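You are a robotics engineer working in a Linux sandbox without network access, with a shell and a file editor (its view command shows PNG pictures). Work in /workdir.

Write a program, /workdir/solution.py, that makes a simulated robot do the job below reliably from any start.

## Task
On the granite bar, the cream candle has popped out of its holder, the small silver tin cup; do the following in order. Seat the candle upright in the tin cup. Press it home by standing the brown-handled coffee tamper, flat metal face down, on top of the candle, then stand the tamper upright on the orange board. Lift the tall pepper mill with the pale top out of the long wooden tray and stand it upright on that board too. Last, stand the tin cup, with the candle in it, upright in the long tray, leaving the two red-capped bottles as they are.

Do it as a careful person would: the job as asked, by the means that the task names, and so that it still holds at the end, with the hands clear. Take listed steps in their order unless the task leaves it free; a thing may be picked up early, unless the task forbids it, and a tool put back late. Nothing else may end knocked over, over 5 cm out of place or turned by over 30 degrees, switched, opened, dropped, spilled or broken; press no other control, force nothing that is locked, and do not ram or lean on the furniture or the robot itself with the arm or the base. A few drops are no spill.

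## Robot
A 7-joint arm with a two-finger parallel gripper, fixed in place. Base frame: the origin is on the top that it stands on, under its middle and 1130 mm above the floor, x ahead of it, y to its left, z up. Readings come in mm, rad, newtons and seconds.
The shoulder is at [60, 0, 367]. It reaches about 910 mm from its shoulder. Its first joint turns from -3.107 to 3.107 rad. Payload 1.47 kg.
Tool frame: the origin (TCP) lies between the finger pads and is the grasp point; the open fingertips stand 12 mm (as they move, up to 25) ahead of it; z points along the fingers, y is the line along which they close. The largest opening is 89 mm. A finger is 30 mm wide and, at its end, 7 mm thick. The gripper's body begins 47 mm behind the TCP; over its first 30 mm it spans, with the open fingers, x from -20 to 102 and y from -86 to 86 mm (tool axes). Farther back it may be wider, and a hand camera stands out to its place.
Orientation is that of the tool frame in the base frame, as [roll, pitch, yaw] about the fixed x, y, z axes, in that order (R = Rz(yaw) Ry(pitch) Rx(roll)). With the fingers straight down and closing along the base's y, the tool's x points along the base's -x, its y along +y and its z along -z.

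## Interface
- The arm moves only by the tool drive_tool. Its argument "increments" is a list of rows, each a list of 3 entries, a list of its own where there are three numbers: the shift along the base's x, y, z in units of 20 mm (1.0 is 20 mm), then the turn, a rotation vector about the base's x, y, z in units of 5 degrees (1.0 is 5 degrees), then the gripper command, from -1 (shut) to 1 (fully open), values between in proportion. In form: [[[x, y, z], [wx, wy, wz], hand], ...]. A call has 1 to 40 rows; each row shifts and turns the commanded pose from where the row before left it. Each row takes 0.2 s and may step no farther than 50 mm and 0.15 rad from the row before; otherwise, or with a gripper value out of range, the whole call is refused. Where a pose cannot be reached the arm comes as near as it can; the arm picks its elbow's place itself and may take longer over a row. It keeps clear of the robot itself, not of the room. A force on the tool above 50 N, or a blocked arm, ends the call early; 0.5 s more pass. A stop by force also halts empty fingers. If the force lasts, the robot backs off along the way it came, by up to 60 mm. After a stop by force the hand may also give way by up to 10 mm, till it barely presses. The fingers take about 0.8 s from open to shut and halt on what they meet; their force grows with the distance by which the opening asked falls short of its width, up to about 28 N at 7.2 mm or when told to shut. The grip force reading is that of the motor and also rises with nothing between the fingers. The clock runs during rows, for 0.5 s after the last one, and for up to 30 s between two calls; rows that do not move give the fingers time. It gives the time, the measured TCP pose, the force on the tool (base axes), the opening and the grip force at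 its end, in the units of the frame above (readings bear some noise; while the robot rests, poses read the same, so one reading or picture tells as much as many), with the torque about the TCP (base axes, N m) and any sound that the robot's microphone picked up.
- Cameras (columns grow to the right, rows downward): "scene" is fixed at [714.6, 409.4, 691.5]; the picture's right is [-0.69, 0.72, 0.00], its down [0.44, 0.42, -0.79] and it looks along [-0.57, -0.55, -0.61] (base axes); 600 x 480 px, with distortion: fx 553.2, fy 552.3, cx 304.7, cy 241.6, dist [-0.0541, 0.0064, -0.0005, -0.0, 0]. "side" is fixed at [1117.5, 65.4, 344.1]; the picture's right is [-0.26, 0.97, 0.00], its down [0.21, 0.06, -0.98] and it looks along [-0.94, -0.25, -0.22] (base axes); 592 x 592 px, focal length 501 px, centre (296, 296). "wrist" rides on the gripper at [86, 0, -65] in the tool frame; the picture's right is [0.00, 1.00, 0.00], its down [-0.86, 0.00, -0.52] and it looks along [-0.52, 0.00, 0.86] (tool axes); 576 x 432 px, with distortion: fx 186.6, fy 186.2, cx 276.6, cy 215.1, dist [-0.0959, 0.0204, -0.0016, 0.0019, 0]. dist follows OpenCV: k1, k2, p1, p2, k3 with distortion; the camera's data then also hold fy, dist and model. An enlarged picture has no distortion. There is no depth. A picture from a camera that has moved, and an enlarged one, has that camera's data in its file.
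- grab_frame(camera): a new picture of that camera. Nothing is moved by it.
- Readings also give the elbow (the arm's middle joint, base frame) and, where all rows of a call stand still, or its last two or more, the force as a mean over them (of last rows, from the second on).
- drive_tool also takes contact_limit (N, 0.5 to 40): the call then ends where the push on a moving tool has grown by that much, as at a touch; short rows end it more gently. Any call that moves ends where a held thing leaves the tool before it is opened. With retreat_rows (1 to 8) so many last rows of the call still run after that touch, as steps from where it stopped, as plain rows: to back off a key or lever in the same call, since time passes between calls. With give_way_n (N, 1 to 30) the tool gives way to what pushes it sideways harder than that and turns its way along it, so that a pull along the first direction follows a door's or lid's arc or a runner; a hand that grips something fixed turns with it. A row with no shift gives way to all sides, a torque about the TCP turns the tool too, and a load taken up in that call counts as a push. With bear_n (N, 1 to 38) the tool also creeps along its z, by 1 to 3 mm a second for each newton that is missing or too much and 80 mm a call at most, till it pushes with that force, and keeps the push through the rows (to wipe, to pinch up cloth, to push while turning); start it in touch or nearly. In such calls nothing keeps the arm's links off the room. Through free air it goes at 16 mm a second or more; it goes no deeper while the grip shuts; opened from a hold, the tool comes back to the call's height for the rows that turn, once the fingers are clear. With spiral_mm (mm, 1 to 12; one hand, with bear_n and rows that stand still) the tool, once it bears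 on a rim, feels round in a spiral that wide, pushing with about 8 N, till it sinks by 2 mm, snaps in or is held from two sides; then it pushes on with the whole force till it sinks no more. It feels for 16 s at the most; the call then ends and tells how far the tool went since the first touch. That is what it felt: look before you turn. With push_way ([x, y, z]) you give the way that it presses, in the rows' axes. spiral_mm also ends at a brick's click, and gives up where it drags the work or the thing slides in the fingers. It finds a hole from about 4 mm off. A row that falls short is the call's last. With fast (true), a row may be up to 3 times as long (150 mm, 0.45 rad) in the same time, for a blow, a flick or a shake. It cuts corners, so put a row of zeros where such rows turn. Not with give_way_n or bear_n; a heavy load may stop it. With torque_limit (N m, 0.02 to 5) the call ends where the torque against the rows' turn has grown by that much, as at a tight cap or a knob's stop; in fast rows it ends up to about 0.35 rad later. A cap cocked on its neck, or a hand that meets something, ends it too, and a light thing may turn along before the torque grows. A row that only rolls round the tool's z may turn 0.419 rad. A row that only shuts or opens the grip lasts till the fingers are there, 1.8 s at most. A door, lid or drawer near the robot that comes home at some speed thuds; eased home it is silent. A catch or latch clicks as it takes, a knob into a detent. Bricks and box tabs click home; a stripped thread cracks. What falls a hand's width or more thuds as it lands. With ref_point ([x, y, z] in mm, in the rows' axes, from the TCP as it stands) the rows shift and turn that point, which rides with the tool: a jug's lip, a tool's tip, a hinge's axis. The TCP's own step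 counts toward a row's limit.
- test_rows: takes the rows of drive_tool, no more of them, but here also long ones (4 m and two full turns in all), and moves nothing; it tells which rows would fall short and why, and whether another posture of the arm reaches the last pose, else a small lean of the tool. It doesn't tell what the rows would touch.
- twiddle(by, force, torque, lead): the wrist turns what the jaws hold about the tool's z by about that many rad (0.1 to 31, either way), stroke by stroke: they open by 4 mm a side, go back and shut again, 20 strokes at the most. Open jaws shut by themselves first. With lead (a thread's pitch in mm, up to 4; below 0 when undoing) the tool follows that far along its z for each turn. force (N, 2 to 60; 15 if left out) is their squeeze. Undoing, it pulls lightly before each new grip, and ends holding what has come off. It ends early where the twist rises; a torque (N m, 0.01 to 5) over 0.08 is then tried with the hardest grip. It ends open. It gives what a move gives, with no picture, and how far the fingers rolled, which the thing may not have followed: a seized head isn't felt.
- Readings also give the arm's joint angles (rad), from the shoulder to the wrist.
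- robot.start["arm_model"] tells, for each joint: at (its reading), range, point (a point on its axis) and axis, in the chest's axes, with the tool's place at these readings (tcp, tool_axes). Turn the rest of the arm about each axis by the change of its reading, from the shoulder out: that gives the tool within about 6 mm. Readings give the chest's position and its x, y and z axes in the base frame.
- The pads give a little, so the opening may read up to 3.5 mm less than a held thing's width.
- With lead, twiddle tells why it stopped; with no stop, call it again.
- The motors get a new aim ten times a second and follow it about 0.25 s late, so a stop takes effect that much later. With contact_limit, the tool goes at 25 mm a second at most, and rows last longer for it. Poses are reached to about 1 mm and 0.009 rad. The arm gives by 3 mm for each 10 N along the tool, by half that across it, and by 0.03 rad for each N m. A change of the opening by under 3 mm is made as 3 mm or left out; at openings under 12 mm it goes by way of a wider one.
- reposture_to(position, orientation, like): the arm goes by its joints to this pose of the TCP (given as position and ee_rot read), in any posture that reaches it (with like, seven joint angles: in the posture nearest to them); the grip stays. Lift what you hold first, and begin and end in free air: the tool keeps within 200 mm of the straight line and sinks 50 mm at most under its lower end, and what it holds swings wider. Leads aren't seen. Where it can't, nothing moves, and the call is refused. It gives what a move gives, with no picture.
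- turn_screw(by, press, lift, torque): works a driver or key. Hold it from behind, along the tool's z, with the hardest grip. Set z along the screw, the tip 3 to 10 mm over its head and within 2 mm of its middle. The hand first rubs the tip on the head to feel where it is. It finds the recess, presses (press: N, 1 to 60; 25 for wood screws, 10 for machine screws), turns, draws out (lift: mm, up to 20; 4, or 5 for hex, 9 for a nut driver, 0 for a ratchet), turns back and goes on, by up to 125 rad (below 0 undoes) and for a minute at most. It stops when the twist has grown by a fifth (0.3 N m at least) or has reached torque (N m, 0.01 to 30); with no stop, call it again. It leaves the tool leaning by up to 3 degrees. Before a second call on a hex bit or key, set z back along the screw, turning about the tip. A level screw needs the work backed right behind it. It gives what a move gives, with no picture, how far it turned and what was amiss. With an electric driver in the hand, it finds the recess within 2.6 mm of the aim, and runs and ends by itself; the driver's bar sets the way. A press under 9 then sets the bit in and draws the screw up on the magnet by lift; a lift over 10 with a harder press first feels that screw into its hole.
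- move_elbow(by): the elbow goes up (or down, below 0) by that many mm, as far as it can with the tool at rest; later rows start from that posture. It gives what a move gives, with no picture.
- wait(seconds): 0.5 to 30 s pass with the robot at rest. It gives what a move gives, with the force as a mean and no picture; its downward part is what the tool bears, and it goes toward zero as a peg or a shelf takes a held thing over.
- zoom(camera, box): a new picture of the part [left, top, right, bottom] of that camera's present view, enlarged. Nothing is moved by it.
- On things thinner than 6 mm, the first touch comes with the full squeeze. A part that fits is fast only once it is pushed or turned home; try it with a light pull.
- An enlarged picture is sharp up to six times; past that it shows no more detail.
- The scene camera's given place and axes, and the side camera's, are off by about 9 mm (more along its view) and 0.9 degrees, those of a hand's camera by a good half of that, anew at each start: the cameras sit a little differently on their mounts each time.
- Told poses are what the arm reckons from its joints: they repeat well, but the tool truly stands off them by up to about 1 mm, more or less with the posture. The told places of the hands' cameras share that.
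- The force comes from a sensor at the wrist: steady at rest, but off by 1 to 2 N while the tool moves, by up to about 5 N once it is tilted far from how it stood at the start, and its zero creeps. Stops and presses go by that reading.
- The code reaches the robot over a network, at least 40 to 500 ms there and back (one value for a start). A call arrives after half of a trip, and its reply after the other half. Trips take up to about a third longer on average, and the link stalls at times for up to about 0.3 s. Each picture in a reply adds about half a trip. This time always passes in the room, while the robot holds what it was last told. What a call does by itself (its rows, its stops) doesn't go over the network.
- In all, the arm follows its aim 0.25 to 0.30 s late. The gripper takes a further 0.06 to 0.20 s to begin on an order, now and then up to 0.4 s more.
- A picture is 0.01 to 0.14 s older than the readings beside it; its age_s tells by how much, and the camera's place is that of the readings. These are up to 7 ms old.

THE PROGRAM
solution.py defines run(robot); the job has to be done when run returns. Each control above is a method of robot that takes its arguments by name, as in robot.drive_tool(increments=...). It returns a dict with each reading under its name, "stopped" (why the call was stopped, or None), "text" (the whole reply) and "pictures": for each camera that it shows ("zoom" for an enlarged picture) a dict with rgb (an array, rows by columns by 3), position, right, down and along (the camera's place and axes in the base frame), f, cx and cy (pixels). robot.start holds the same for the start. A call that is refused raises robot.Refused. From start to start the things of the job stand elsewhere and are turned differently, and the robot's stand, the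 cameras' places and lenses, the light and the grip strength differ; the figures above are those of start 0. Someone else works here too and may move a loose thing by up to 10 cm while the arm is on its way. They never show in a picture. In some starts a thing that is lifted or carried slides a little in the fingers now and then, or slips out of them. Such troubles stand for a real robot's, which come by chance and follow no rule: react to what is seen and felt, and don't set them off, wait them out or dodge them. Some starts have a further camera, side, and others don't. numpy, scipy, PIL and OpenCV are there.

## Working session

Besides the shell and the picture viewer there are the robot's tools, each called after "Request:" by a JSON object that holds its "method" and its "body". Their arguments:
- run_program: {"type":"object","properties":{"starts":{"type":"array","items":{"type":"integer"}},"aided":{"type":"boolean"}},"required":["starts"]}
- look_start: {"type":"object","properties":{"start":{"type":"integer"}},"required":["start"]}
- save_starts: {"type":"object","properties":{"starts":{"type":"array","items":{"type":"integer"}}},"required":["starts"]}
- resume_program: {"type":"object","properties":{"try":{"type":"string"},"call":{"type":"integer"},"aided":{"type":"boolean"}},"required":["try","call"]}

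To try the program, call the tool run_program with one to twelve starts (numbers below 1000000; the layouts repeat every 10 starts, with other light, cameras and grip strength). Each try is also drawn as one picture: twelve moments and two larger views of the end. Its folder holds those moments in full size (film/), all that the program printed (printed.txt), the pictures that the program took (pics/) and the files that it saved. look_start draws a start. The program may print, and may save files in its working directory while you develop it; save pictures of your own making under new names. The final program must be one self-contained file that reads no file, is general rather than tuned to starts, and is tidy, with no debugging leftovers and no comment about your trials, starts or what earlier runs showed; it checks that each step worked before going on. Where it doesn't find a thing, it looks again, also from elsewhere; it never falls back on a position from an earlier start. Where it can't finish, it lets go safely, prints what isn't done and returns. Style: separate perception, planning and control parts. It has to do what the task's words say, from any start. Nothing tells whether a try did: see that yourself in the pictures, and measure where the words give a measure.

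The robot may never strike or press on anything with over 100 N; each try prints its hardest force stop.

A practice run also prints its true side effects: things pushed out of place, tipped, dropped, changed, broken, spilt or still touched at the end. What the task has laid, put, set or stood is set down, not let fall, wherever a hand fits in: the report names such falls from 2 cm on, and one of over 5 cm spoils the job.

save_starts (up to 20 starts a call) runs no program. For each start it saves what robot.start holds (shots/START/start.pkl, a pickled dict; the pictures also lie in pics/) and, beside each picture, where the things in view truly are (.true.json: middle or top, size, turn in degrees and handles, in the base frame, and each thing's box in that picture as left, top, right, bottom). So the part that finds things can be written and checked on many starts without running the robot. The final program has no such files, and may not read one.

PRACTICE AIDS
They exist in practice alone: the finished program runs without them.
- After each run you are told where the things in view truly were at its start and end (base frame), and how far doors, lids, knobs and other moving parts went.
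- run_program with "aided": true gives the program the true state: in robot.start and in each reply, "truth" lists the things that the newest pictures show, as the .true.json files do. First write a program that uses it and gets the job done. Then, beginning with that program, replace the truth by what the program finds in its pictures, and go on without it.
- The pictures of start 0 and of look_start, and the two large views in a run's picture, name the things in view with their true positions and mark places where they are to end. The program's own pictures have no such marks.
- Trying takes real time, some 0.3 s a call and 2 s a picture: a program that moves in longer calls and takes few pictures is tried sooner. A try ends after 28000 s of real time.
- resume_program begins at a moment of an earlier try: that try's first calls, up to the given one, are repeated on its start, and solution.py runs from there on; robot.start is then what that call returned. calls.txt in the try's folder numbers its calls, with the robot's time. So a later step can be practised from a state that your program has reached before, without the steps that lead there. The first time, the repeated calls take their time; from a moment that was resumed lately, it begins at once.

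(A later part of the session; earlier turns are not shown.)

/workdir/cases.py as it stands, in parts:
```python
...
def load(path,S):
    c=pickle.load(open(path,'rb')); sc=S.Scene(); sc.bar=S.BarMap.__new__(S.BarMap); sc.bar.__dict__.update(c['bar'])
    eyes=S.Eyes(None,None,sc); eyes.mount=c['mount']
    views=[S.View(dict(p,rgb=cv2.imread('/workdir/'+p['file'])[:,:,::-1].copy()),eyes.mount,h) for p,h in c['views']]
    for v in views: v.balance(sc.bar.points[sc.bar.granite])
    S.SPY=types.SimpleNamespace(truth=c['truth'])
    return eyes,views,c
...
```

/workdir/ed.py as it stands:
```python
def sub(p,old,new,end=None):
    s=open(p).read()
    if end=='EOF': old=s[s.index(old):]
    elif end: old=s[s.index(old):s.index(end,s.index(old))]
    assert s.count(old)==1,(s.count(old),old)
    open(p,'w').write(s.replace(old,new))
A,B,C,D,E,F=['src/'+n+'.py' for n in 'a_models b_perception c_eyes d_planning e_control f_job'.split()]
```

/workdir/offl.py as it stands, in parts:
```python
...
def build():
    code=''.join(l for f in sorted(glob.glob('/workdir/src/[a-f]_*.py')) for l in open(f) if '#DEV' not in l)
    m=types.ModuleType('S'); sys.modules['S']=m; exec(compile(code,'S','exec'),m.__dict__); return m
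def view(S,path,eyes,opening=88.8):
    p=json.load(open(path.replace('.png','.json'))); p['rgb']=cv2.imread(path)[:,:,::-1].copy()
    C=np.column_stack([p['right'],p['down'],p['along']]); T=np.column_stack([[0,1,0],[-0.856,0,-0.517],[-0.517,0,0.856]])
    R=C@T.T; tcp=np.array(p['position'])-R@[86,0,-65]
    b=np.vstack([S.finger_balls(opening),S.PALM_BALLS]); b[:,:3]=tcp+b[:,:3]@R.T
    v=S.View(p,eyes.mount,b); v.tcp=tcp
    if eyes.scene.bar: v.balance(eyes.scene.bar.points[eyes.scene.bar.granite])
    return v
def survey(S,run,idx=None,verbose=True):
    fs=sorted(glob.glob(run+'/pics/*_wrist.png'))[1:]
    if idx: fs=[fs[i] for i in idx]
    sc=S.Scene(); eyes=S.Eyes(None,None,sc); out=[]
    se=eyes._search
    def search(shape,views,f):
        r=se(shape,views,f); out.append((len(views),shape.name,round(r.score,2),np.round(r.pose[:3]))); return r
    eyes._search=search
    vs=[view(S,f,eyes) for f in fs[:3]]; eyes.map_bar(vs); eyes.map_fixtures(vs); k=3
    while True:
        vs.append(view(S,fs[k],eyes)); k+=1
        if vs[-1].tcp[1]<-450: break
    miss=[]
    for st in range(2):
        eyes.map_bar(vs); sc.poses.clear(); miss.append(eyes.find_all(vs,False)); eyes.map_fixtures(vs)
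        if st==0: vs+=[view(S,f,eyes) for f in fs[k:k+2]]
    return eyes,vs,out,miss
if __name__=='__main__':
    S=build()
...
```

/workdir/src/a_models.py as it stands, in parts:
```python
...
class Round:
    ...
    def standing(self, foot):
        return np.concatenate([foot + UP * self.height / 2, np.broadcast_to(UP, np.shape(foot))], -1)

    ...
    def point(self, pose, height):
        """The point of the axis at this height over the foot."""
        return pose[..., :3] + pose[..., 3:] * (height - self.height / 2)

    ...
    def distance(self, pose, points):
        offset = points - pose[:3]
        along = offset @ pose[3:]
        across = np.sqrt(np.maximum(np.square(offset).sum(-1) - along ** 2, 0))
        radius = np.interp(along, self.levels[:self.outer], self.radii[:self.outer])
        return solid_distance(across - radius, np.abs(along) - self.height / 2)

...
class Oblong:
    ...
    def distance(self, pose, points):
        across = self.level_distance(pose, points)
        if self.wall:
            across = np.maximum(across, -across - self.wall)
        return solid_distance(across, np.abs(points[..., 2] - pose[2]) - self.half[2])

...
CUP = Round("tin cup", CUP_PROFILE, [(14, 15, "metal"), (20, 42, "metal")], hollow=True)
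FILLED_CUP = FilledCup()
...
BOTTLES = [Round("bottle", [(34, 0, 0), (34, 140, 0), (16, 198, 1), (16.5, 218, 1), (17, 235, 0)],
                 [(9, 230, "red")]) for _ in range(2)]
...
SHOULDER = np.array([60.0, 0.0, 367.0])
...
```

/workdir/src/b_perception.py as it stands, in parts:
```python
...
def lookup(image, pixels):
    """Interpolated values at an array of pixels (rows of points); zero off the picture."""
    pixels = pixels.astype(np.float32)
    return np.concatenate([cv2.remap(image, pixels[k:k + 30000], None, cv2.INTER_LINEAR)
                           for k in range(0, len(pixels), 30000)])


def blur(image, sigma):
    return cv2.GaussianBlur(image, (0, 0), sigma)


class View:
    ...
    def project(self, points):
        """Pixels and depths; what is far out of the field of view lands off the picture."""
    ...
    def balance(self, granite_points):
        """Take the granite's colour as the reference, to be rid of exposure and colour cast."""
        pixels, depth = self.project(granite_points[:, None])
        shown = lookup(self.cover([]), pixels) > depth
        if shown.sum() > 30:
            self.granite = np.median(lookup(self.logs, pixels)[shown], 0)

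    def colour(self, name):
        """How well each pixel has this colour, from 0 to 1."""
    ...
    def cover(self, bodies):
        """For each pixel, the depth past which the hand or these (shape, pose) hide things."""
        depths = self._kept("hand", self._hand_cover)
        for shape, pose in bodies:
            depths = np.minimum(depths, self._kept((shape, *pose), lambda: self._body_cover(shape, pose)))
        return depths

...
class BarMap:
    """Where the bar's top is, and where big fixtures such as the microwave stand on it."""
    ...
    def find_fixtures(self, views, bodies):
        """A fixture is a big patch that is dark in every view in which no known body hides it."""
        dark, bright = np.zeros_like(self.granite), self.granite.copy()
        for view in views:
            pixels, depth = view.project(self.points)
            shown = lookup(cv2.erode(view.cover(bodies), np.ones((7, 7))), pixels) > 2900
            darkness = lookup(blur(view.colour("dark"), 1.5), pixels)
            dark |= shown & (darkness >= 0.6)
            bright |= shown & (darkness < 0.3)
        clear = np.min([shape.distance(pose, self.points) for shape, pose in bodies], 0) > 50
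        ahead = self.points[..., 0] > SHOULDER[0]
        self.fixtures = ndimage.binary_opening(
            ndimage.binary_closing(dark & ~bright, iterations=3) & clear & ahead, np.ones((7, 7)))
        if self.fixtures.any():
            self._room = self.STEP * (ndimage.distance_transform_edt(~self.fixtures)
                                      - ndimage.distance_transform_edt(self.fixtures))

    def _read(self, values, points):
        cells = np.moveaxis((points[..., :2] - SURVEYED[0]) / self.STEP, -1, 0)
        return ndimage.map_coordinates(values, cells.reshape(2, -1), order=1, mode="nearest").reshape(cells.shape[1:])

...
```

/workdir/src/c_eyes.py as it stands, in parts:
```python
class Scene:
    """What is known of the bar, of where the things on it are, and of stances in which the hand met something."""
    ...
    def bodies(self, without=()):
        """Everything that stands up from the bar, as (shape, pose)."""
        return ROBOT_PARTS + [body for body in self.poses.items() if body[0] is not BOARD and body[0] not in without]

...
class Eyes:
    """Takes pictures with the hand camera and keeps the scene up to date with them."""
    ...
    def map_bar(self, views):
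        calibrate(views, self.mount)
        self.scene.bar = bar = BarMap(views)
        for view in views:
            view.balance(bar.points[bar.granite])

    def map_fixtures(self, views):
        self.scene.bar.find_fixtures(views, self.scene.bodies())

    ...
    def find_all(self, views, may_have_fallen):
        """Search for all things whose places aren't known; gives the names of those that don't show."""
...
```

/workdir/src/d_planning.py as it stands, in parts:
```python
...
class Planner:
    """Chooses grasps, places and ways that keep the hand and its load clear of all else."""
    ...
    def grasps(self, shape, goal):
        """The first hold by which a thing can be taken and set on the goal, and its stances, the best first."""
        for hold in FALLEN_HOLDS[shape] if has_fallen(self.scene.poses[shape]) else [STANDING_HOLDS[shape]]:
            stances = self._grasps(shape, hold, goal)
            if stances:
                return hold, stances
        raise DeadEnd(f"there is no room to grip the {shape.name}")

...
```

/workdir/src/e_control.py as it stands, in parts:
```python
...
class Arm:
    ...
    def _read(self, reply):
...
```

View /workdir/runs/016_start25/film.png

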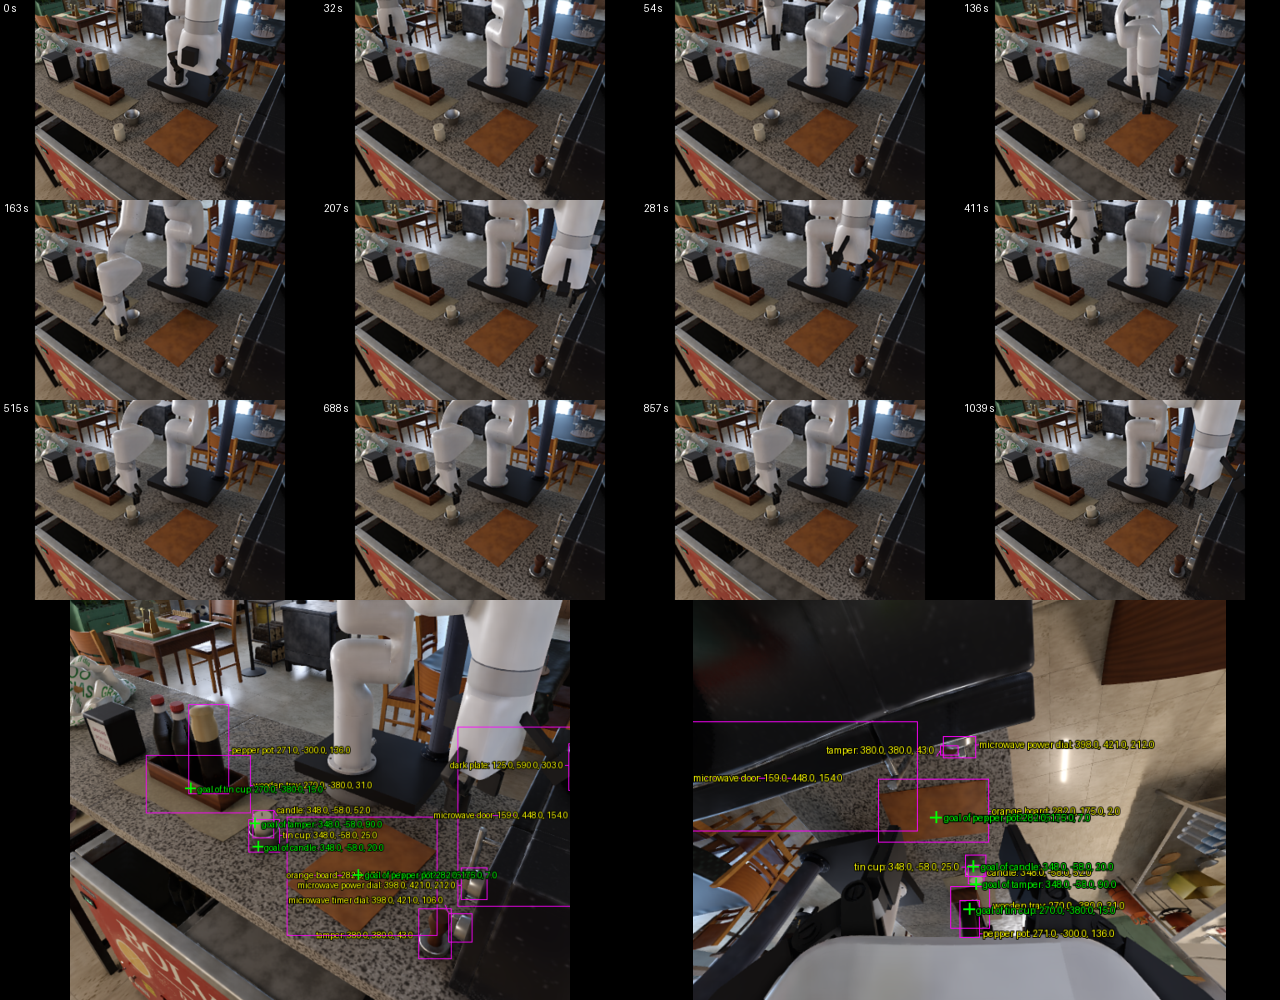

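```bash
cd /workdir && python3 - <<'EOF'
import pickle,numpy as np
for run,ns in (('016_start22',range(70,90)),('016_start31',range(0,27))):
    rec=pickle.load(open('runs/%s/rec.pkl'%run,'rb'))
    for n in ns:
        name,kw,rep,t=rec[n]
        if 'joint angles' in rep: print(n,name[:6],rep['clock'],np.round(rep['position']),rep['joint angles'])
    print()
print(rec[4][2]['text'])
EOF
cat > tmp/q5.py <<'EOF'
import sys,time,os,pickle; sys.path.insert(0,'/workdir')
from offl import *
cv2.setNumThreads(1)
S=build()
def one(run):
    fs=sorted(glob.glob(run+'/pics/*_wrist.png'))[1:]
    sc=S.Scene(); eyes=S.Eyes(None,None,sc); vs=[]
    for f in fs:
        vs.append(view(S,f,eyes))
        if sum(v.tcp[2]<300 for v in vs)==2: break
    k=[i for i,v in enumerate(vs) if v.tcp[1]<-450][0]+1
    eyes.map_bar(vs[:3]); eyes.map_bar(vs[:k]+vs[-2:]); eyes.find_all(vs[:k],False)
    pickle.dump(dict(files=fs[:len(vs)],k=k,mount=eyes.mount,poses={('B%d'%S.BOTTLES.index(s) if s in S.BOTTLES else s.name):p for s,p in sc.poses.items()}),open('tmp/sv/%s.pkl'%os.path.basename(run),'wb'))
    return run
if __name__=='__main__':
    from multiprocessing import Pool
    os.makedirs('tmp/sv',exist_ok=True)
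    with Pool(2) as p: print(len(p.map(one,sys.argv[1:],1)))
EOF
timeout 570 python3 tmp/q5.py runs/016_* runs/014_* runs/012_* runs/011_* runs/010_start1?
```

```text
70 drive_ 181.3 [ 109. -211.   86.] [1.23, -0.07, -2.541, 2.834, -0.227, 0.604, -0.051]
71 drive_ 183.7 [ 124. -236.  166.] [1.25, 0.22, -2.482, 2.724, 0.073, 0.939, -0.274]
74 drive_ 186.4 [ 136. -259.  350.] [1.295, 0.473, -2.616, 2.334, 0.108, 1.559, -0.382]
75 move_e 187.5 [ 136. -259.  349.] [1.569, 0.421, -2.845, 2.337, 0.026, 1.55, -0.279]
76 drive_ 190.5 [ 476. -227.  351.] [1.625, -0.002, -2.121, 1.972, -0.003, 1.169, 0.009]
77 repost 193.8 [ 477. -226.  350.] [1.625, -0.003, -2.121, 1.972, -0.003, 1.169, 0.01]
78 drive_ 197.8 [ 108. -210.  220.] [1.354, 0.93, -2.623, 3.009, 0.478, 1.049, -0.372]
81 move_e 199.2 [ 109. -211.  220.] [1.562, 0.864, -2.861, 3.021, 0.26, 0.981, -0.201]
82 drive_ 201.2 [ 108. -210.  350.] [1.29, 1.037, -2.794, 2.688, 0.302, 1.468, -0.361]
83 move_e 202.4 [ 108. -210.  350.] [1.585, 0.976, -2.993, 2.698, 0.126, 1.414, -0.152]
84 drive_ 205.6 [ 477. -227.  351.] [1.546, -0.002, -2.044, 1.97, -0.002, 1.169, 0.003]
85 repost 208.7 [ 476. -227.  351.] [1.545, 0.0, -2.046, 1.972, 0.002, 1.169, 0.0]
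87 drive_ 210.5 [ 476. -227.  350.] [1.545, -0.002, -2.044, 1.974, 0.0, 1.166, 0.002]
88 repost 213.5 [ 476. -227.  350.] [1.543, 0.0, -2.044, 1.974, 0.0, 1.166, 0.002]
89 drive_ 216.7 [402. 146. 349.] [2.094, 0.6, -2.122, 2.217, 0.766, 1.56, 0.752]

0 start 0.0 [509.   4. 324.] [-1.513, 0.672, 1.784, 2.077, -0.682, 1.302, -2.604]
1 move_e 1.5 [509.   4. 323.] [-1.902, 0.171, 1.963, 2.119, -0.178, 1.094, -2.991]
2 drive_ 3.4 [509.   4. 399.] [-1.92, 0.251, 2.047, 1.943, -0.229, 1.323, -2.944]
3 drive_ 10.6 [ 476. -228.  350.] [-2.349, -0.019, 1.841, 1.969, 0.019, 1.171, -0.016]
4 repost 13.8 [ 476. -227.  350.] [-2.45, -0.01, 1.946, 1.97, 0.01, 1.169, -0.009]
5 drive_ 15.2 [ 476. -227.  350.] [-2.449, -0.01, 1.944, 1.97, 0.01, 1.169, 0.0]
6 repost 18.5 [ 476. -227.  350.] [-2.447, -0.01, 1.943, 1.97, 0.01, 1.169, 0.0]
7 drive_ 19.8 [ 476. -227.  350.] [-2.447, -0.01, 1.943, 1.97, 0.01, 1.169, 0.0]
8 drive_ 21.3 [ 476. -227.  351.] [-2.445, -0.009, 1.943, 1.969, 0.009, 1.173, -0.009]
9 repost 24.5 [ 476. -228.  350.] [-2.445, -0.009, 1.943, 1.969, 0.009, 1.173, -0.009]
10 drive_ 27.0 [ 300. -290.  350.] [-2.768, 0.717, 2.142, 2.265, -0.6, 1.36, 0.148]
12 move_e 28.9 [ 300. -290.  350.] [-2.962, 0.562, 2.251, 2.283, -0.449, 1.271, 0.014]
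13 drive_ 31.4 [300. -90. 350.] [-2.599, 1.037, 2.512, 2.587, -0.538, 1.501, 0.229]
15 move_e 33.5 [300. -90. 351.] [-3.044, 0.848, 2.794, 2.611, -0.265, 1.351, -0.075]
16 drive_ 36.2 [ 476. -227.  350.] [-2.339, -0.01, 1.831, 1.969, 0.016, 1.175, -0.014]
17 repost 39.4 [ 476. -227.  350.] [-2.339, -0.007, 1.834, 1.972, 0.012, 1.173, -0.01]
18 drive_ 43.1 [300. 109. 350.] [-2.161, 0.84, 2.721, 2.588, -0.318, 1.36, 0.262]
20 move_e 45.8 [300. 109. 350.] [-2.508, 0.764, 2.979, 2.601, -0.117, 1.306, 0.051]
21 drive_ 49.4 [ 477. -227.  350.] [-2.503, 0.005, 2.009, 1.977, -0.009, 1.162, 0.009]
22 repost 52.8 [ 476. -227.  350.] [-2.501, 0.009, 2.007, 1.979, -0.012, 1.159, 0.009]
23 drive_ 56.6 [ 300. -490.  350.] [-2.073, 0.513, 1.206, 1.646, -0.485, 1.33, -0.785]
25 move_e 60.2 [ 300. -490.  351.] [-1.278, 0.246, 0.183, 1.667, -0.042, 1.234, -1.084]
26 drive_ 63.1 [ 380. -490.  350.] [-1.234, 0.394, 0.305, 1.48, -0.124, 1.281, -1.815]

clock: 13.8
position: [476.3, -227.3, 349.7]
ee_rot: [-3.141, 0.002, -0.497]
ft_force: [-0.1, 0.3, -0.5]
moment: [-0.05, 0.0, 0.01]
grip_width: 88.7
gripper_force: 0.0
joint angles: [-2.45, -0.01, 1.946, 1.97, 0.01, 1.169, -0.009]
elbow: [107.8, -22.9, 659.9]
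chest position: [0.1, 0.1, 367.1]
chest axes: [[1.0, 0.0, 0.0], [0.0, 1.0, 0.0], [0.0, 0.0, 1.0]]
31
```

```bash
cd /workdir && cat > solution.py <<'EOF'
import numpy as np
def run(robot):
    s = robot.start
    print(s["position"], s["joint angles"])
    def go(r, b, like):
        try:
            x = robot.reposture_to(position=[60+r*np.cos(b), r*np.sin(b), 380], orientation=[np.pi, 0, b], like=like)
            print(r, b, x["clock"], x["position"], x["joint angles"], x["stopped"])
        except robot.Refused as e: print(r, b, 'refused', e)
    go(420, -1.28, [-1.28, -0.16, 0, 2.0, 0, 1.3, 0])
    go(420, -1.28, [-1.28, -0.16, 0, 2.0, 0, 1.3, 0])
    go(530, -1.0, [-1.0, 0.2, 0, 1.7, 0, 1.25, 0])
    go(530, -1.0, [-1.0, 0.2, 0, 1.7, 0, 1.25, 0])
    go(420, -0.8, [2.3, 0.16, -3.0, 2.0, 0, 1.3, 0])
    go(420, -0.8, [-0.8, -0.16, 0, 2.0, 0, 1.3, 0])
    go(580, -0.8, [-0.8, 0.4, 0, 1.4, 0, 1.3, 0])
EOF
cat > tmp/q6.py <<'EOF'
import sys,time,os,pickle; sys.path.insert(0,'/workdir')
from offl import *
cv2.setNumThreads(1)
S=build()
def load(name):
    c=pickle.load(open('/workdir/tmp/sv/%s.pkl'%name,'rb')); sc=S.Scene(); eyes=S.Eyes(None,None,sc); eyes.mount[:]=c['mount']
    vs=[view(S,'/workdir/'+f,eyes) for f in c['files']]; sc.bar=S.BarMap(vs)
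    for v in vs: v.balance(sc.bar.points[sc.bar.granite])
    sh={s.name:s for s in (S.BOARD,S.TRAY,S.MILL,S.TAMPER,S.CUP,S.CANDLE)}; sh.update(B0=S.BOTTLES[0],B1=S.BOTTLES[1])
    sc.poses={sh[k]:p for k,p in c['poses'].items()}
    return eyes,vs,c['k']
if __name__=='__main__':
    from scipy import ndimage
    rows=[]
    for name in ('016_start25','012_start25','016_start22','014_start31'):
        eyes,vs,k=load(name); bar=eyes.scene.bar; eyes.map_fixtures(vs); n=0; d=0; tiles=[]
        for v in vs:
            px,_=v.project(bar.points); shown=S.lookup(cv2.erode(v.cover(eyes.scene.bodies()),np.ones((7,7))),px)>2900
            dk=S.lookup(S.blur(v.colour('dark'),1.5),px); n=n+shown; d=d+shown*dk
            tiles.append(np.exp(S.lookup(v.logs,px))[:,:,::-1]*shown[...,None])
        g=lambda a:np.dstack([a*255.]*3)
        rows.append(np.hstack([np.sum(tiles,0)/(n[...,None]+1e-3),g(bar.granite),g(d/(n+1e-3)),g(bar.fixtures)]))
    cv2.imwrite('tmp/fx.png',cv2.resize(np.vstack(rows).clip(0,255).astype(np.uint8),None,fx=1.6,fy=1.6))
EOF
python3 tmp/q6.py
```

```text
(no output)
```

Request:
{"method": "resume_program", "body": {"try": "016_start22", "call": 75}}

```text
start 22: the program ran to its end; ended at 204 s after 7 calls; force stops 0; side effects: none; picture: runs/017_start22/film.png
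truly, at the start (base frame, mm): candle middle [442.0, -283.0, 35.0], turned -21.0 degrees; tin cup middle [108.0, -209.0, 25.0], turned 178.0 degrees; tamper middle [377.0, 188.0, 43.0], turned -125.0 degrees; orange board middle [340.0, -10.0, 2.0], turned 90.0 degrees; pepper pot middle [271.0, -400.0, 136.0], turned 90.0 degrees; wooden tray middle [270.0, -480.0, 31.0], turned 90.0 degrees; vinegar bottle middle [271.0, -495.0, 130.0], turned -105.0 degrees; vinegar bottle middle [271.0, -575.0, 130.0], turned -143.0 degrees; straw mat middle [301.0, -468.0, 2.0], its own corners [[403.0, -703.0, 2.0], [401.0, -246.0, 2.0], [204.0, -237.0, 2.0], [206.0, -694.0, 2.0]], 100% lying open
truly, at the end (base frame, mm): candle middle [109.0, -211.0, 47.0], turned -21.0 degrees; tin cup middle [109.0, -210.0, 25.0], turned 179.0 degrees; tamper middle [377.0, 188.0, 43.0], turned -125.0 degrees; orange board middle [340.0, -10.0, 2.0], turned 90.0 degrees; pepper pot middle [271.0, -400.0, 136.0], turned 90.0 degrees; wooden tray middle [270.0, -480.0, 31.0], turned 90.0 degrees; vinegar bottle middle [271.0, -495.0, 130.0], turned -105.0 degrees; vinegar bottle middle [271.0, -575.0, 130.0], turned -143.0 degrees; straw mat middle [301.0, -468.0, 2.0], its own corners [[403.0, -703.0, 2.0], [401.0, -246.0, 2.0], [204.0, -237.0, 2.0], [206.0, -694.0, 2.0]], 100% lying open
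truly, parts that move: microwave power dial turns from 0 (shut) to 180 (open) degrees: 180 at the start, 180 to 180 on the way, 180 at the end; microwave timer dial turns from 0 (shut) to 300 (open) degrees: -0 at the start, -0 to -0 on the way, -0 at the end; microwave door turns from 0 (shut) to 100 (open) degrees: 0 at the start, 0 to 0 on the way, 0 at the end; bottle cooler left lid slides from 0 (shut) to 470 (open) mm: 460 at the start, 460 to 460 on the way, 460 at the end; bottle cooler right lid slides from 0 (shut) to 470 (open) mm: 0 at the start, 0 to 0 on the way, 0 at the end
[136.1, -258.8, 349.3] [1.569, 0.421, -2.845, 2.337, 0.026, 1.55, -0.279]
420 -1.28 191.7 [180.7, -402.5, 380.5] [-1.241, -0.192, -0.035, 2.091, -0.009, 1.244, 0.009] None
420 -1.28 192.5 [180.6, -402.4, 380.2] [-1.239, -0.192, -0.037, 2.093, -0.009, 1.244, 0.009] None
530 -1.0 193.8 [346.3, -446.6, 379.7] [-0.983, 0.178, -0.019, 1.67, 0.005, 1.292, -0.003] None
530 -1.0 194.6 [346.3, -445.6, 379.8] [-0.983, 0.176, -0.019, 1.674, 0.003, 1.292, -0.002] None
420 -0.8 198.8 [352.2, -301.2, 379.5] [2.08, 0.201, -2.902, 2.098, 0.049, 1.241, -0.04] None
420 -0.8 202.8 [352.8, -301.1, 380.0] [-0.82, -0.194, 0.017, 2.096, 0.009, 1.241, -0.005] None
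580 -0.8 204.4 [464.4, -416.2, 379.7] [-0.805, 0.368, 0.003, 1.41, 0.003, 1.368, 0.0] None
```

View /workdir/tmp/fx.png

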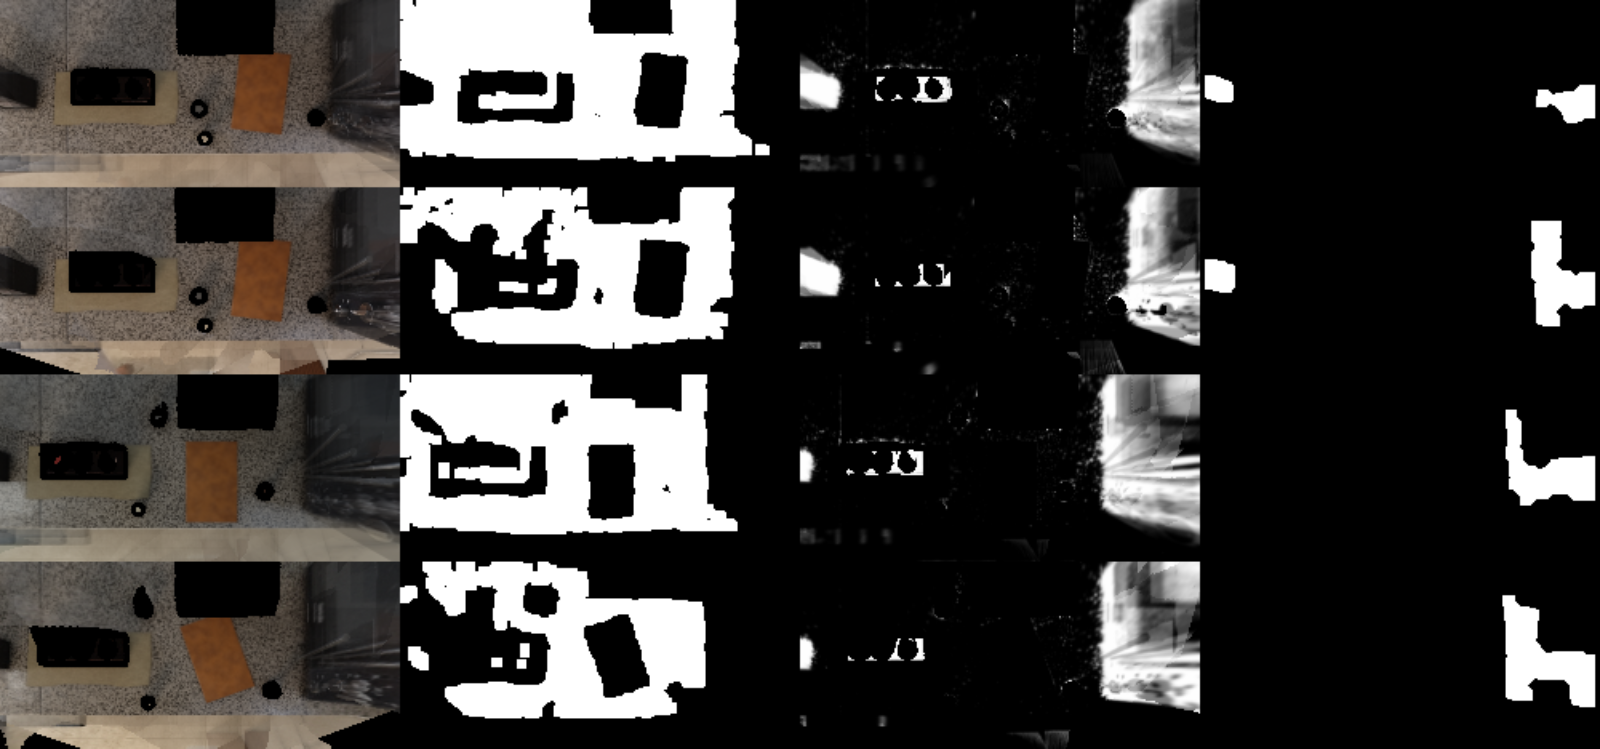

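```bash
cd /workdir && cat > tmp/q7.py <<'EOF'
import sys; sys.path.insert(0,'/workdir/tmp')
from q6 import *
from scipy import ndimage
def new(bar,views,bodies,thr=0.5):
    dark,count=np.zeros(bar.granite.shape),np.full(bar.granite.shape,1e-6)
    for view in views:
        pixels=view.project(bar.points)[0]
        shown=S.lookup(cv2.erode(view.cover(bodies),np.ones((7,7))),pixels)>2900
        dark+=shown*S.lookup(S.blur(view.colour('dark'),1.5),pixels); count+=shown
    clear=np.min([s.distance(p,bar.points) for s,p in bodies],0)>CL
    return ndimage.binary_opening(ndimage.binary_closing((dark>thr*count)&~bar.granite,iterations=3)&clear&(bar.points[...,0]>60),np.ones((7,7)))
CL=50
def front(bar,m,ref):
    P=bar.points; o=[]
    for x in (120,240,330,390,420):
        i=int((x+60)/6); ys=P[i,m[i]&(P[i,:,1]>0),1]; o.append(int(ys.min()-ref) if len(ys) else 999)
    near=m&(P[...,1]>0)&(P[...,1]<ref+80)
    return o+[int(P[near][:,0].max()) if near.any() else 0,int((m&(P[...,1]<ref-60)&(P[...,1]>-560)).sum())]
def one(name):
    eyes,vs,k=load(name); bar=eyes.scene.bar; ref=round((eyes.scene.poses[S.TRAY][1]+480)/50)*50+335
    eyes.map_fixtures(vs); a=bar.fixtures; b=new(bar,vs,eyes.scene.bodies())
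    b3=S.BarMap(vs[:3]); c=new(b3,vs[:3],S.ROBOT_PARTS)
    return '%-12s'%name+'  '.join(' '.join('%3d'%v for v in front(bar,m,ref)) for m in (a,b,c)), np.dstack([a,b,c])*255
if __name__=='__main__':
    from multiprocessing import Pool
    with Pool(2) as p: r=p.map(one,[os.path.basename(f)[:-4] for f in sorted(glob.glob('tmp/sv/*.pkl'))],1)
    print('\n'.join(x[0] for x in r)); im=[np.pad(x[1],((1,1),(1,1),(0,0)),constant_values=128) for x in r]; im+=[im[0]*0]*(-len(im)%6)
    cv2.imwrite('tmp/fx.png',np.vstack([np.hstack(im[i:i+6]) for i in range(0,len(im),6)]).astype(np.uint8))
EOF
python3 tmp/q7.py
```

```text
010_start10  -1   5  17  17 143 390   0   -1   5  17  17  17 462   0   -1   5  11  11  11 456 640
010_start11  -1   5  17  11  11 456   0   -1   5  17  11  11 456   0   -1   5   5   5   5 456 624
010_start12  -1  11  17  41  59 456   0   -1  11  17  11  11 456   0   -1   5  11  11  11 456 653
010_start15  13   7  19  25  19 456   0   13   7  19  25  19 474   0    1   7   7   1   1 456 996
010_start17   7   7  13  43  49 456   0    7   7  13   1   1 462   0    1   1   7   7  19 456 1003
011_start0   -1   5  23  47  53 456   0   -1   5  23  23  23 462   0   -1   5  11   5   5 456 644
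011_start1    5  11  23  11   5 456   0    5  11  23  11   5 456   0   -1   5   5   5   5 456 651
011_start2   -1  11  11   5   5 462   0   -1  11  11   5   5 462   0   -1   5   5   5   5 456 634
011_start3   -1  23  17  11  17 456   0   -1  23  17  11  11 462   0   -1   5  11  11  11 456 583
011_start4   -1  11  11  11   5 462   0   -1  11  11  11   5 468   0   -1  -1  11   5   5 462 639
011_start5   13   7  19  25  19 456   0   13   7  13  25  19 474   0    1   7   1   1   1 456 980
011_start6    5  11   5   5  65 456   0   -1  11   5   5   5 456   0   -1  -7   5   5   5 456 630
011_start7    7  13  25   1   1 456   0    7  13  25   1   1 468   0    7   7  13   7  13 456 1021
011_start8    1  13  43   7   7 456   0    1  13  43   7   7 462   0    1   7  13   7   7 456 986
012_start20   5  23  17  41  59 456   0    5  23  17  17  23 456   0    5   5  17  11  11 456 642
012_start21  -1   5  11   5   5 456   0   -1   5  11   5   5 456   0   -1   5   5   5   5 456 633
012_start22   5  11  17  11  11 462   0    5  11  17  11  11 462   0    5  11  11  11  11 456 645
012_start24   5  11  23  17  17 456   0    5  11  23  17  11 456   0    5   5  11  11  11 456 664
012_start25   7   7  19  25  25 456   0    7   7  13  25  19 468   0    7   7  13   1   1 456 954
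012_start26   5  11  23   5   5 456   0    5  11  23  -1  -1 456   0   -1  11  11   5   5 456 641
012_start28   7   1  13   1   1 456   0    7   1  13   1   1 468   0    1   1   1  13  19 456 935
012_start29  23  11  23  29  29 456   0   23  11  23  29  29 468   0   11  11  11 -13  -1 444 1101
012_start3   -1  23  17  11  17 456   0   -1  23  17  11  11 462   0   -1   5  11  11  11 456 547
014_start30  -1  11  11  41  59 456   0   -1  11  11  11  23 456   0   -1   5   5   5  11 456 633
014_start31   5  11  11  11  11 456   0    5  11  11  11   5 456   0   -1   5  11   5   5 456 650
014_start32  -1   5  11  47 999 462   0   -1   5  11   5   5 462   0   -1   5   5   5   5 456 639
014_start33  -1  11  11   5  11 456   0   -1  11  11   5  11 462   0   -1   5   5   5   5 456 565
016_start22  11  11  23  59  65 426   0   11  11  23  17  17 456   0    5   5  11  11  11 456 649
016_start24  17  11  29  59  59 462   0   17  11  29  23  17 474   0   -1   5  11  11  11 456 663
016_start25 999 999  25 133 999 336   0   37  19  19  25  25 462   0    7   7   1   1   1 456 998
016_start31   5  11  29  53 257 390   0    5  11  29  11  11 450   0   -1   5  11   5   5 456 666
```

View /workdir/tmp/fx.png

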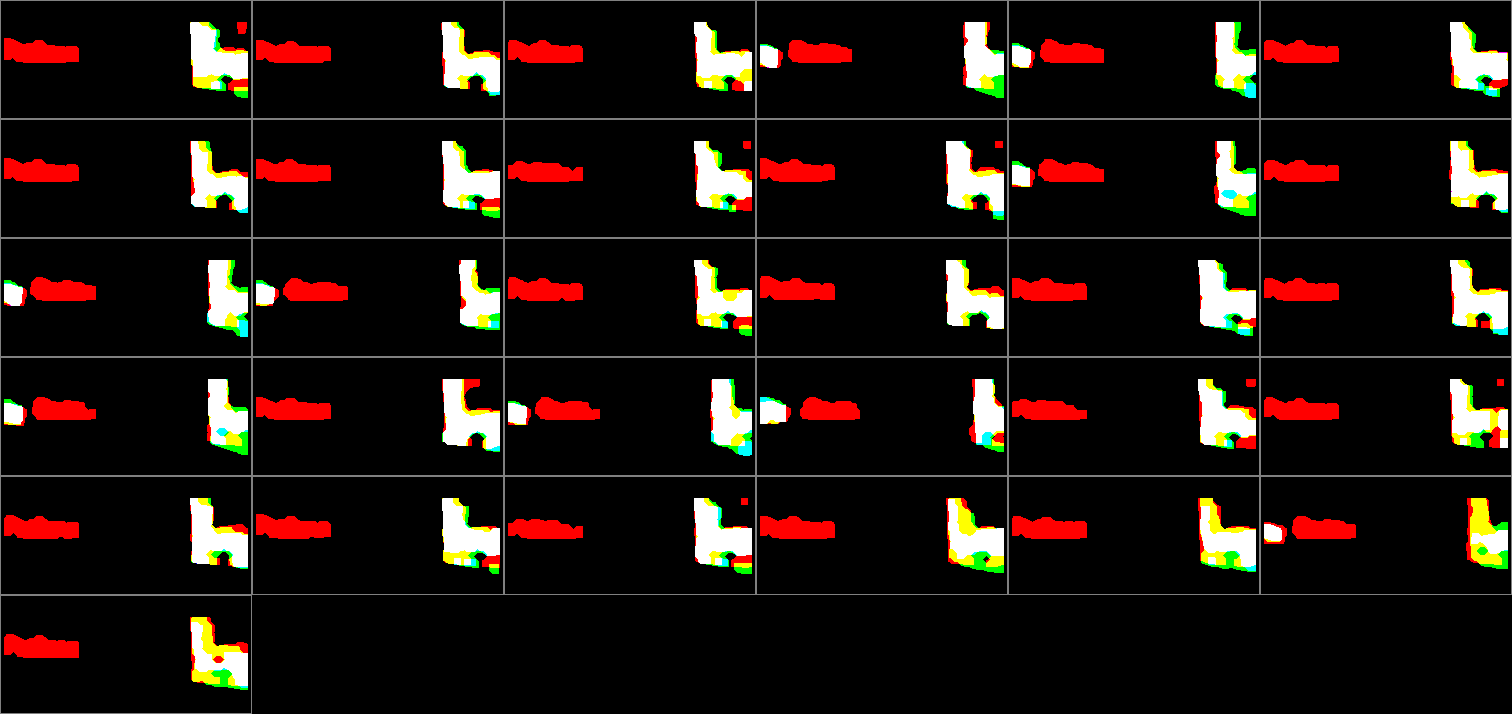

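```bash
cd /workdir && python3 - <<'EOF'
from ed import *
sub(B,'''        """A fixture is a big patch that is dark in every view''','''        """A fixture is a big patch, out of the shade of big bodies, that is dark in most views that show it."""
        votes = np.zeros(self.granite.shape)
        for view in views:
            pixels = view.project(self.points)[0]
            shown = lookup(cv2.erode(view.cover(bodies), np.ones((7, 7))), pixels) > 2900
            votes += shown * (lookup(blur(view.colour("dark"), 1.5), pixels) - 0.5)
        clear = np.min([shape.distance(pose, self.points) for shape, pose in bodies if shape.size > 100], 0) > 50
        dark = ndimage.binary_closing(ndimage.binary_opening(votes > 0), iterations=3)
        fixtures = ndimage.binary_opening(dark & clear & (self.points[..., 0] > SHOULDER[0]), np.ones((7, 7)))
        if fixtures.any():
            self._room = self.STEP * (ndimage.distance_transform_edt(~fixtures)
                                      - ndimage.distance_transform_edt(fixtures))

''',end='    def _read(self, values')
EOF
grep -n "\.fixtures" src/*.py; cat exp4.py
cat > tmp/q8.py <<'EOF'
import sys; sys.path.insert(0,'/workdir/tmp')
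from q7 import *
def one(name):
    eyes,vs,k=load(name); bar=eyes.scene.bar; P=eyes.scene.poses; ref=round((P[S.TRAY][1]+480)/50)*50+335
    eyes.map_fixtures(vs); a=bar._room<0
    b3=S.BarMap(vs[:3]); b3.find_fixtures(vs[:3],S.ROBOT_PARTS); c=b3._room<0
    pl=S.Planner(eyes.scene); P.pop(S.CANDLE); P[S.FILLED_CUP]=S.FILLED_CUP.standing(S.CUP.point(P.pop(S.CUP),0))
    try: g=pl.grasps(S.TAMPER,S.FILLED_CUP.point(P[S.FILLED_CUP],74))[1]; g='%d %s'%(len(g),np.round(np.degrees(g[0][3:])))
    except S.Setback as e: g=str(e)
    return '%-12s'%name+'  '.join(' '.join('%3d'%v for v in front(bar,m,ref)) for m in (a,c))+' gap %d '%(ref-P[S.TAMPER][1])+g, np.dstack([a,a,c])*255
if __name__=='__main__':
    from multiprocessing import Pool
    with Pool(2) as p: r=p.map(one,[os.path.basename(f)[:-4] for f in sorted(glob.glob('tmp/sv/*.pkl'))],1)
    print('\n'.join(x[0] for x in r))
EOF
python3 tmp/q8.py
```

```text
"""planner feasibility when a thing has been moved by up to 10 cm"""
import glob,os,numpy as np,cv2,sys,pickle
os.chdir('/workdir/tmp'); sys.path.insert(0,'/workdir')
import solution as S
S.dlog=lambda *a:0
def one(f):
    c=pickle.load(open(f,'rb')); T=c['truth']; sc=S.Scene(); sc.bar=S.BarMap.__new__(S.BarMap); sc.bar.__dict__.update(c['bar']); pl=S.Planner(sc); P=sc.poses
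    rng=np.random.default_rng(len(f)+int(f[-7:-4])); out=[]; n=0
    for trial in range(40):
        P.clear()
        for sh,nm in ((S.BOARD,'orange board'),(S.TRAY,'wooden tray')): P[sh]=np.r_[T[nm]['centre'],S.level(np.radians(T[nm]['yaw']+(90 if sh is S.BOARD else 0)))]
        for sh,nm in ((S.MILL,'pepper pot'),(S.TAMPER,'tamper'),(S.CUP,'tin cup'),(S.CANDLE,'candle')): P[sh]=np.r_[T[nm]['centre'],0,0,1.]
        for b,dy in zip(S.BOTTLES,(-15,-95)): P[b]=np.r_[P[S.TRAY][:2]+[1,dy],130,0,0,1]
        sh=[S.CUP,S.CUP,S.CANDLE,S.TAMPER][trial%4]; p=P[sh].copy(); p[:3]+=S.level(rng.uniform(0,6.28))*rng.uniform(30,100)
        gap=min(s.level_distance(q,p[None,:3])[0] for s,q in sc.bodies([sh])+[(S.BOARD,P[S.BOARD])])-sh.radius
        if gap<15 or sc.bar.inset(p[:3])<40 or sc.bar.room(p[:3])<sh.radius+20: continue
        P[sh]=p; n+=1; st='candle'
        try:
            pl.grasps(S.CANDLE,S.CUP.point(P[S.CUP],4)); foot=S.CUP.point(P.pop(S.CUP),0); del P[S.CANDLE]
            S.FILLED_CUP.set_proud(15); P[S.FILLED_CUP]=S.FILLED_CUP.standing(foot); st='tamper'
            pl.grasps(S.TAMPER,foot+S.UP*74); S.FILLED_CUP.set_proud(0); P[S.FILLED_CUP]=S.FILLED_CUP.standing(foot)
            P[S.TAMPER]=S.TAMPER.standing(pl.board_spot(S.TAMPER)); P[S.MILL]=S.MILL.standing(pl.board_spot(S.MILL)); st='cup'
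            pl.grasps(S.FILLED_CUP,pl.tray_spot())
        except S.Setback as e: out.append('%s@%s gap%d room%d:%s'%(sh.name,p[:2].round(),gap,sc.bar.room(p[:3]),st))
    return '%s n=%d %s'%(os.path.basename(f),n,out)
if __name__=='__main__':
    from multiprocessing import Pool
    fs={}
    for f in sorted(glob.glob('/workdir/tmp/cases/*.pkl')):
        if int(f[-7:-4])<30: fs.setdefault(int(f.split('start')[1].split('_')[0])%10,f)
    with Pool(2) as p: print('\n'.join(p.map(one,list(fs.values()),1)))
010_start10  -1   5  -1   5   5 462   0   -1   5  -1   5   5 456 640 gap 198 62 [-15.   0.  20.]
010_start11  -7  -7  -1   5   5 456   0   -7  -7  -1   5   5 456 623 gap 123 80 [-45.   0.  10.]
010_start12  -7  -1  -1   5   5 456   0   -7  -1  -1   5   5 456 650 gap 146 64 [-60.   0.  20.]
010_start15  -5  -5 -29 -11   1 474   0   -5  -5 -29  19   7 456 977 gap 55 6 [-75.   0.  50.]
010_start17   1 -11   1   1   1 462   0    1 -11   1   1  19 456 958 gap 121 80 [-45.   0.  10.]
011_start0   -7  -1  -1   5   5 462   0   -7  -1  -1   5   5 456 642 gap 199 62 [-15.   0.  20.]
011_start1   -1  -1  -1   5   5 456   0   -1  -1  -1   5   5 456 650 gap 124 80 [-45.   0.  10.]
011_start2   -7  -1  -1  -1   5 462   0   -7  -1  -1  -1   5 456 633 gap 147 64 [-60.   0.  20.]
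011_start3   -7  -1  -1  -1   5 462   0   -7  -1  -1  -1   5 456 549 gap 153 63 [-60.   0.  20.]
011_start4   -1  -1  -7  -1  -1 468   0   -1  -1  -7  -1  -1 462 636 gap 95 80 [-45.   0.  20.]
011_start5    1   1 -29 -11   7 474   0    1   1 -29   1   1 456 956 gap 54 12 [-75.   0.  40.]
011_start6   -1  -1   5   5   5 456   0   -1  -7   5   5  17 456 628 gap 119 77 [-30.   0.  30.]
011_start7   -5 -11   1   1   1 468   0   -5 -11   1   1  13 456 1007 gap 122 80 [ 30.   0. -10.]
011_start8   -5 -11   1   1   7 462   0    1 -11   1   7   7 456 947 gap 117 80 [-45.   0.  10.]
012_start20  -1   5  -1   5  11 456   0   -1   5  -1   5  11 456 653 gap 199 62 [-15.   0.  20.]
012_start21  -1  -7  -1   5   5 456   0   -1  -7  -1   5   5 456 638 gap 124 80 [-45.   0.  10.]
012_start22  -1  -1  -1   5   5 462   0   -1  -1  -1   5   5 456 645 gap 146 64 [-60.   0.  20.]
012_start24  -7  -1  -7  -1   5 456   0   -7  -1  -7  -1  -1 456 654 gap 95 80 [-45.   0.  20.]
012_start25  -5   1 -29 -11   1 468   0   -5   1 -29   7   7 456 954 gap 54 8 [-75.   0.  40.]
012_start26  -1  -7  -1   5   5 456   0   -1  -7  -1   5   5 456 640 gap 120 77 [-45.   0.  20.]
012_start28   1 -11   1   1   7 468   0    1 -11   1  13  19 456 927 gap 118 80 [-45.   0.  10.]
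012_start29  -1  -1  -7 -19  53 468   0   -1  -1  -7  -7  11 444 1067 gap 53 13 [-60.   0.  50.]
012_start3   -7  -1  -1  -1   5 462   0   -7  -1  -1  -1   5 456 543 gap 153 64 [-60.   0.  20.]
014_start30  -7   5  -1   5  11 456   0   -7   5  -1   5  11 456 629 gap 198 62 [-15.   0.  20.]
014_start31  -7  -7  -1   5   5 456   0   -7  -7  -1  -1   5 456 660 gap 123 80 [-45.   0.  10.]
014_start32  -1  -1  -1   5   5 462   0   -1  -1  -1   5   5 456 641 gap 145 64 [-60.   0.  20.]
014_start33  -7  -1  -1   5   5 462   0   -7  -1  -1  -1   5 456 565 gap 153 63 [-60.   0.  20.]
016_start22  -1  -1  -1   5   5 468   0   -7  -1  -1   5   5 456 648 gap 146 64 [-60.   0.  20.]
016_start24  -7  -1  -7  -1  -1 474   0   -7  -1  -7  -1   5 456 661 gap 95 80 [-45.   0.  20.]
016_start25   1   1 -29 -11   1 468   0   -5   1 -35   1   1 456 977 gap 54 6 [-75.   0.  40.]
016_start31  -1  -7  -1   5   5 462   0   -7  -7  -1  -1   5 456 666 gap 123 80 [-45.   0.  10.]
```

```bash
cd /workdir && cat > tmp/q9.py <<'EOF'
import sys; sys.path.insert(0,'/workdir/tmp')
from q7 import *
def one(name):
    eyes,vs,k=load(name); bar=eyes.scene.bar; P=eyes.scene.poses; ref=round((P[S.TRAY][1]+480)/50)*50+335
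    bodies=eyes.scene.bodies(); votes=0
    for view in vs:
        pixels=view.project(bar.points)[0]
        shown=S.lookup(cv2.erode(view.cover(bodies),np.ones((7,7))),pixels)>2900
        votes=votes+shown*(S.lookup(S.blur(view.colour('dark'),1.5),pixels)-0.5)
    big=np.min([s.distance(p,bar.points) for s,p in bodies if s.size>100],0)>50
    half=np.min([s.distance(p,bar.points)-min(s.size/2,50) for s,p in bodies],0)>0
    fin=lambda d,c:ndimage.binary_opening(ndimage.binary_closing(d,iterations=3)&c&(bar.points[...,0]>60),np.ones((7,7)))
    ms=[fin((votes>0)&~ndimage.binary_erosion(bar.granite,iterations=2),big),fin((votes>0)&~bar.granite,big),fin(S.blur(votes,1.5)>0,half)]
    return '%-12s'%name+'  '.join(' '.join('%3d'%v for v in front(bar,m,ref)) for m in ms)
if __name__=='__main__':
    from multiprocessing import Pool
    with Pool(2) as p: print('\n'.join(p.map(one,[os.path.basename(f)[:-4] for f in sorted(glob.glob('tmp/sv/*.pkl')) if f[-5] in '04589'],1)))
EOF
python3 tmp/q9.py
```

```text
010_start10  -1   5   5   5   5 462   0   -1   5  17  17  17 462   0   -7  -1  -1  -1   5 462   0
010_start15   1  -5  -5 -11  -5 474   0   13   7  19 -11   1 474   0   -5  -5 -11   1   1 468   0
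011_start0   -7  -1  11  11  11 462   0   -1   5  23  23  23 462   0   -7  -1  -1  -1   5 462   0
011_start4   -1  -1  -1  -1  -1 468   0   -1  11  11  11   5 468   0   -7  -1  -7  -7  -1 474   0
011_start5    1   1 -11 -11   1 474   0   13   7   7 -11   7 474   0    1  -5 -11   1   1 468   0
011_start8   -5   1  25   1   7 462   0    1  13  43   7   7 462   0   -5 -11   1  -5   1 462   0
012_start20  -1  11   5   5  11 456   0    5  23  17  17  23 456   0   -1  -1  -1  -1   5 462   0
012_start24  -7  -1  11   5   5 456   0    5  11  23  17  11 456   0   -7  -7  -7  -7  -1 462   0
012_start25  -5   1 -11 -11  -5 468   0    7   7  13 -11  -5 468   0   -5  -5 -11   1   1 468   0
012_start28   1  -5   1  -5   1 468   0    7   1  13   1   1 468   0    1 -11   1  -5   1 468   0
012_start29  11  -1  11 -13  -1 468   0   23  11  23  -7  -1 468   0   -1  -1 -13  -1   5 468   0
014_start30  -7   5  -1   5  11 456   0   -1  11  11  11  23 456   0   -7  -1  -1  -1   5 462   0
016_start24   5  -1  17  11   5 474   0   17  11  29  23  17 474   0   -7  -1  -7  -7  -1 468   0
016_start25  25   7  -5   1  13 468   0   37  19  19  19  25 462   0   -5  -5 -11   1   1 468   0
```

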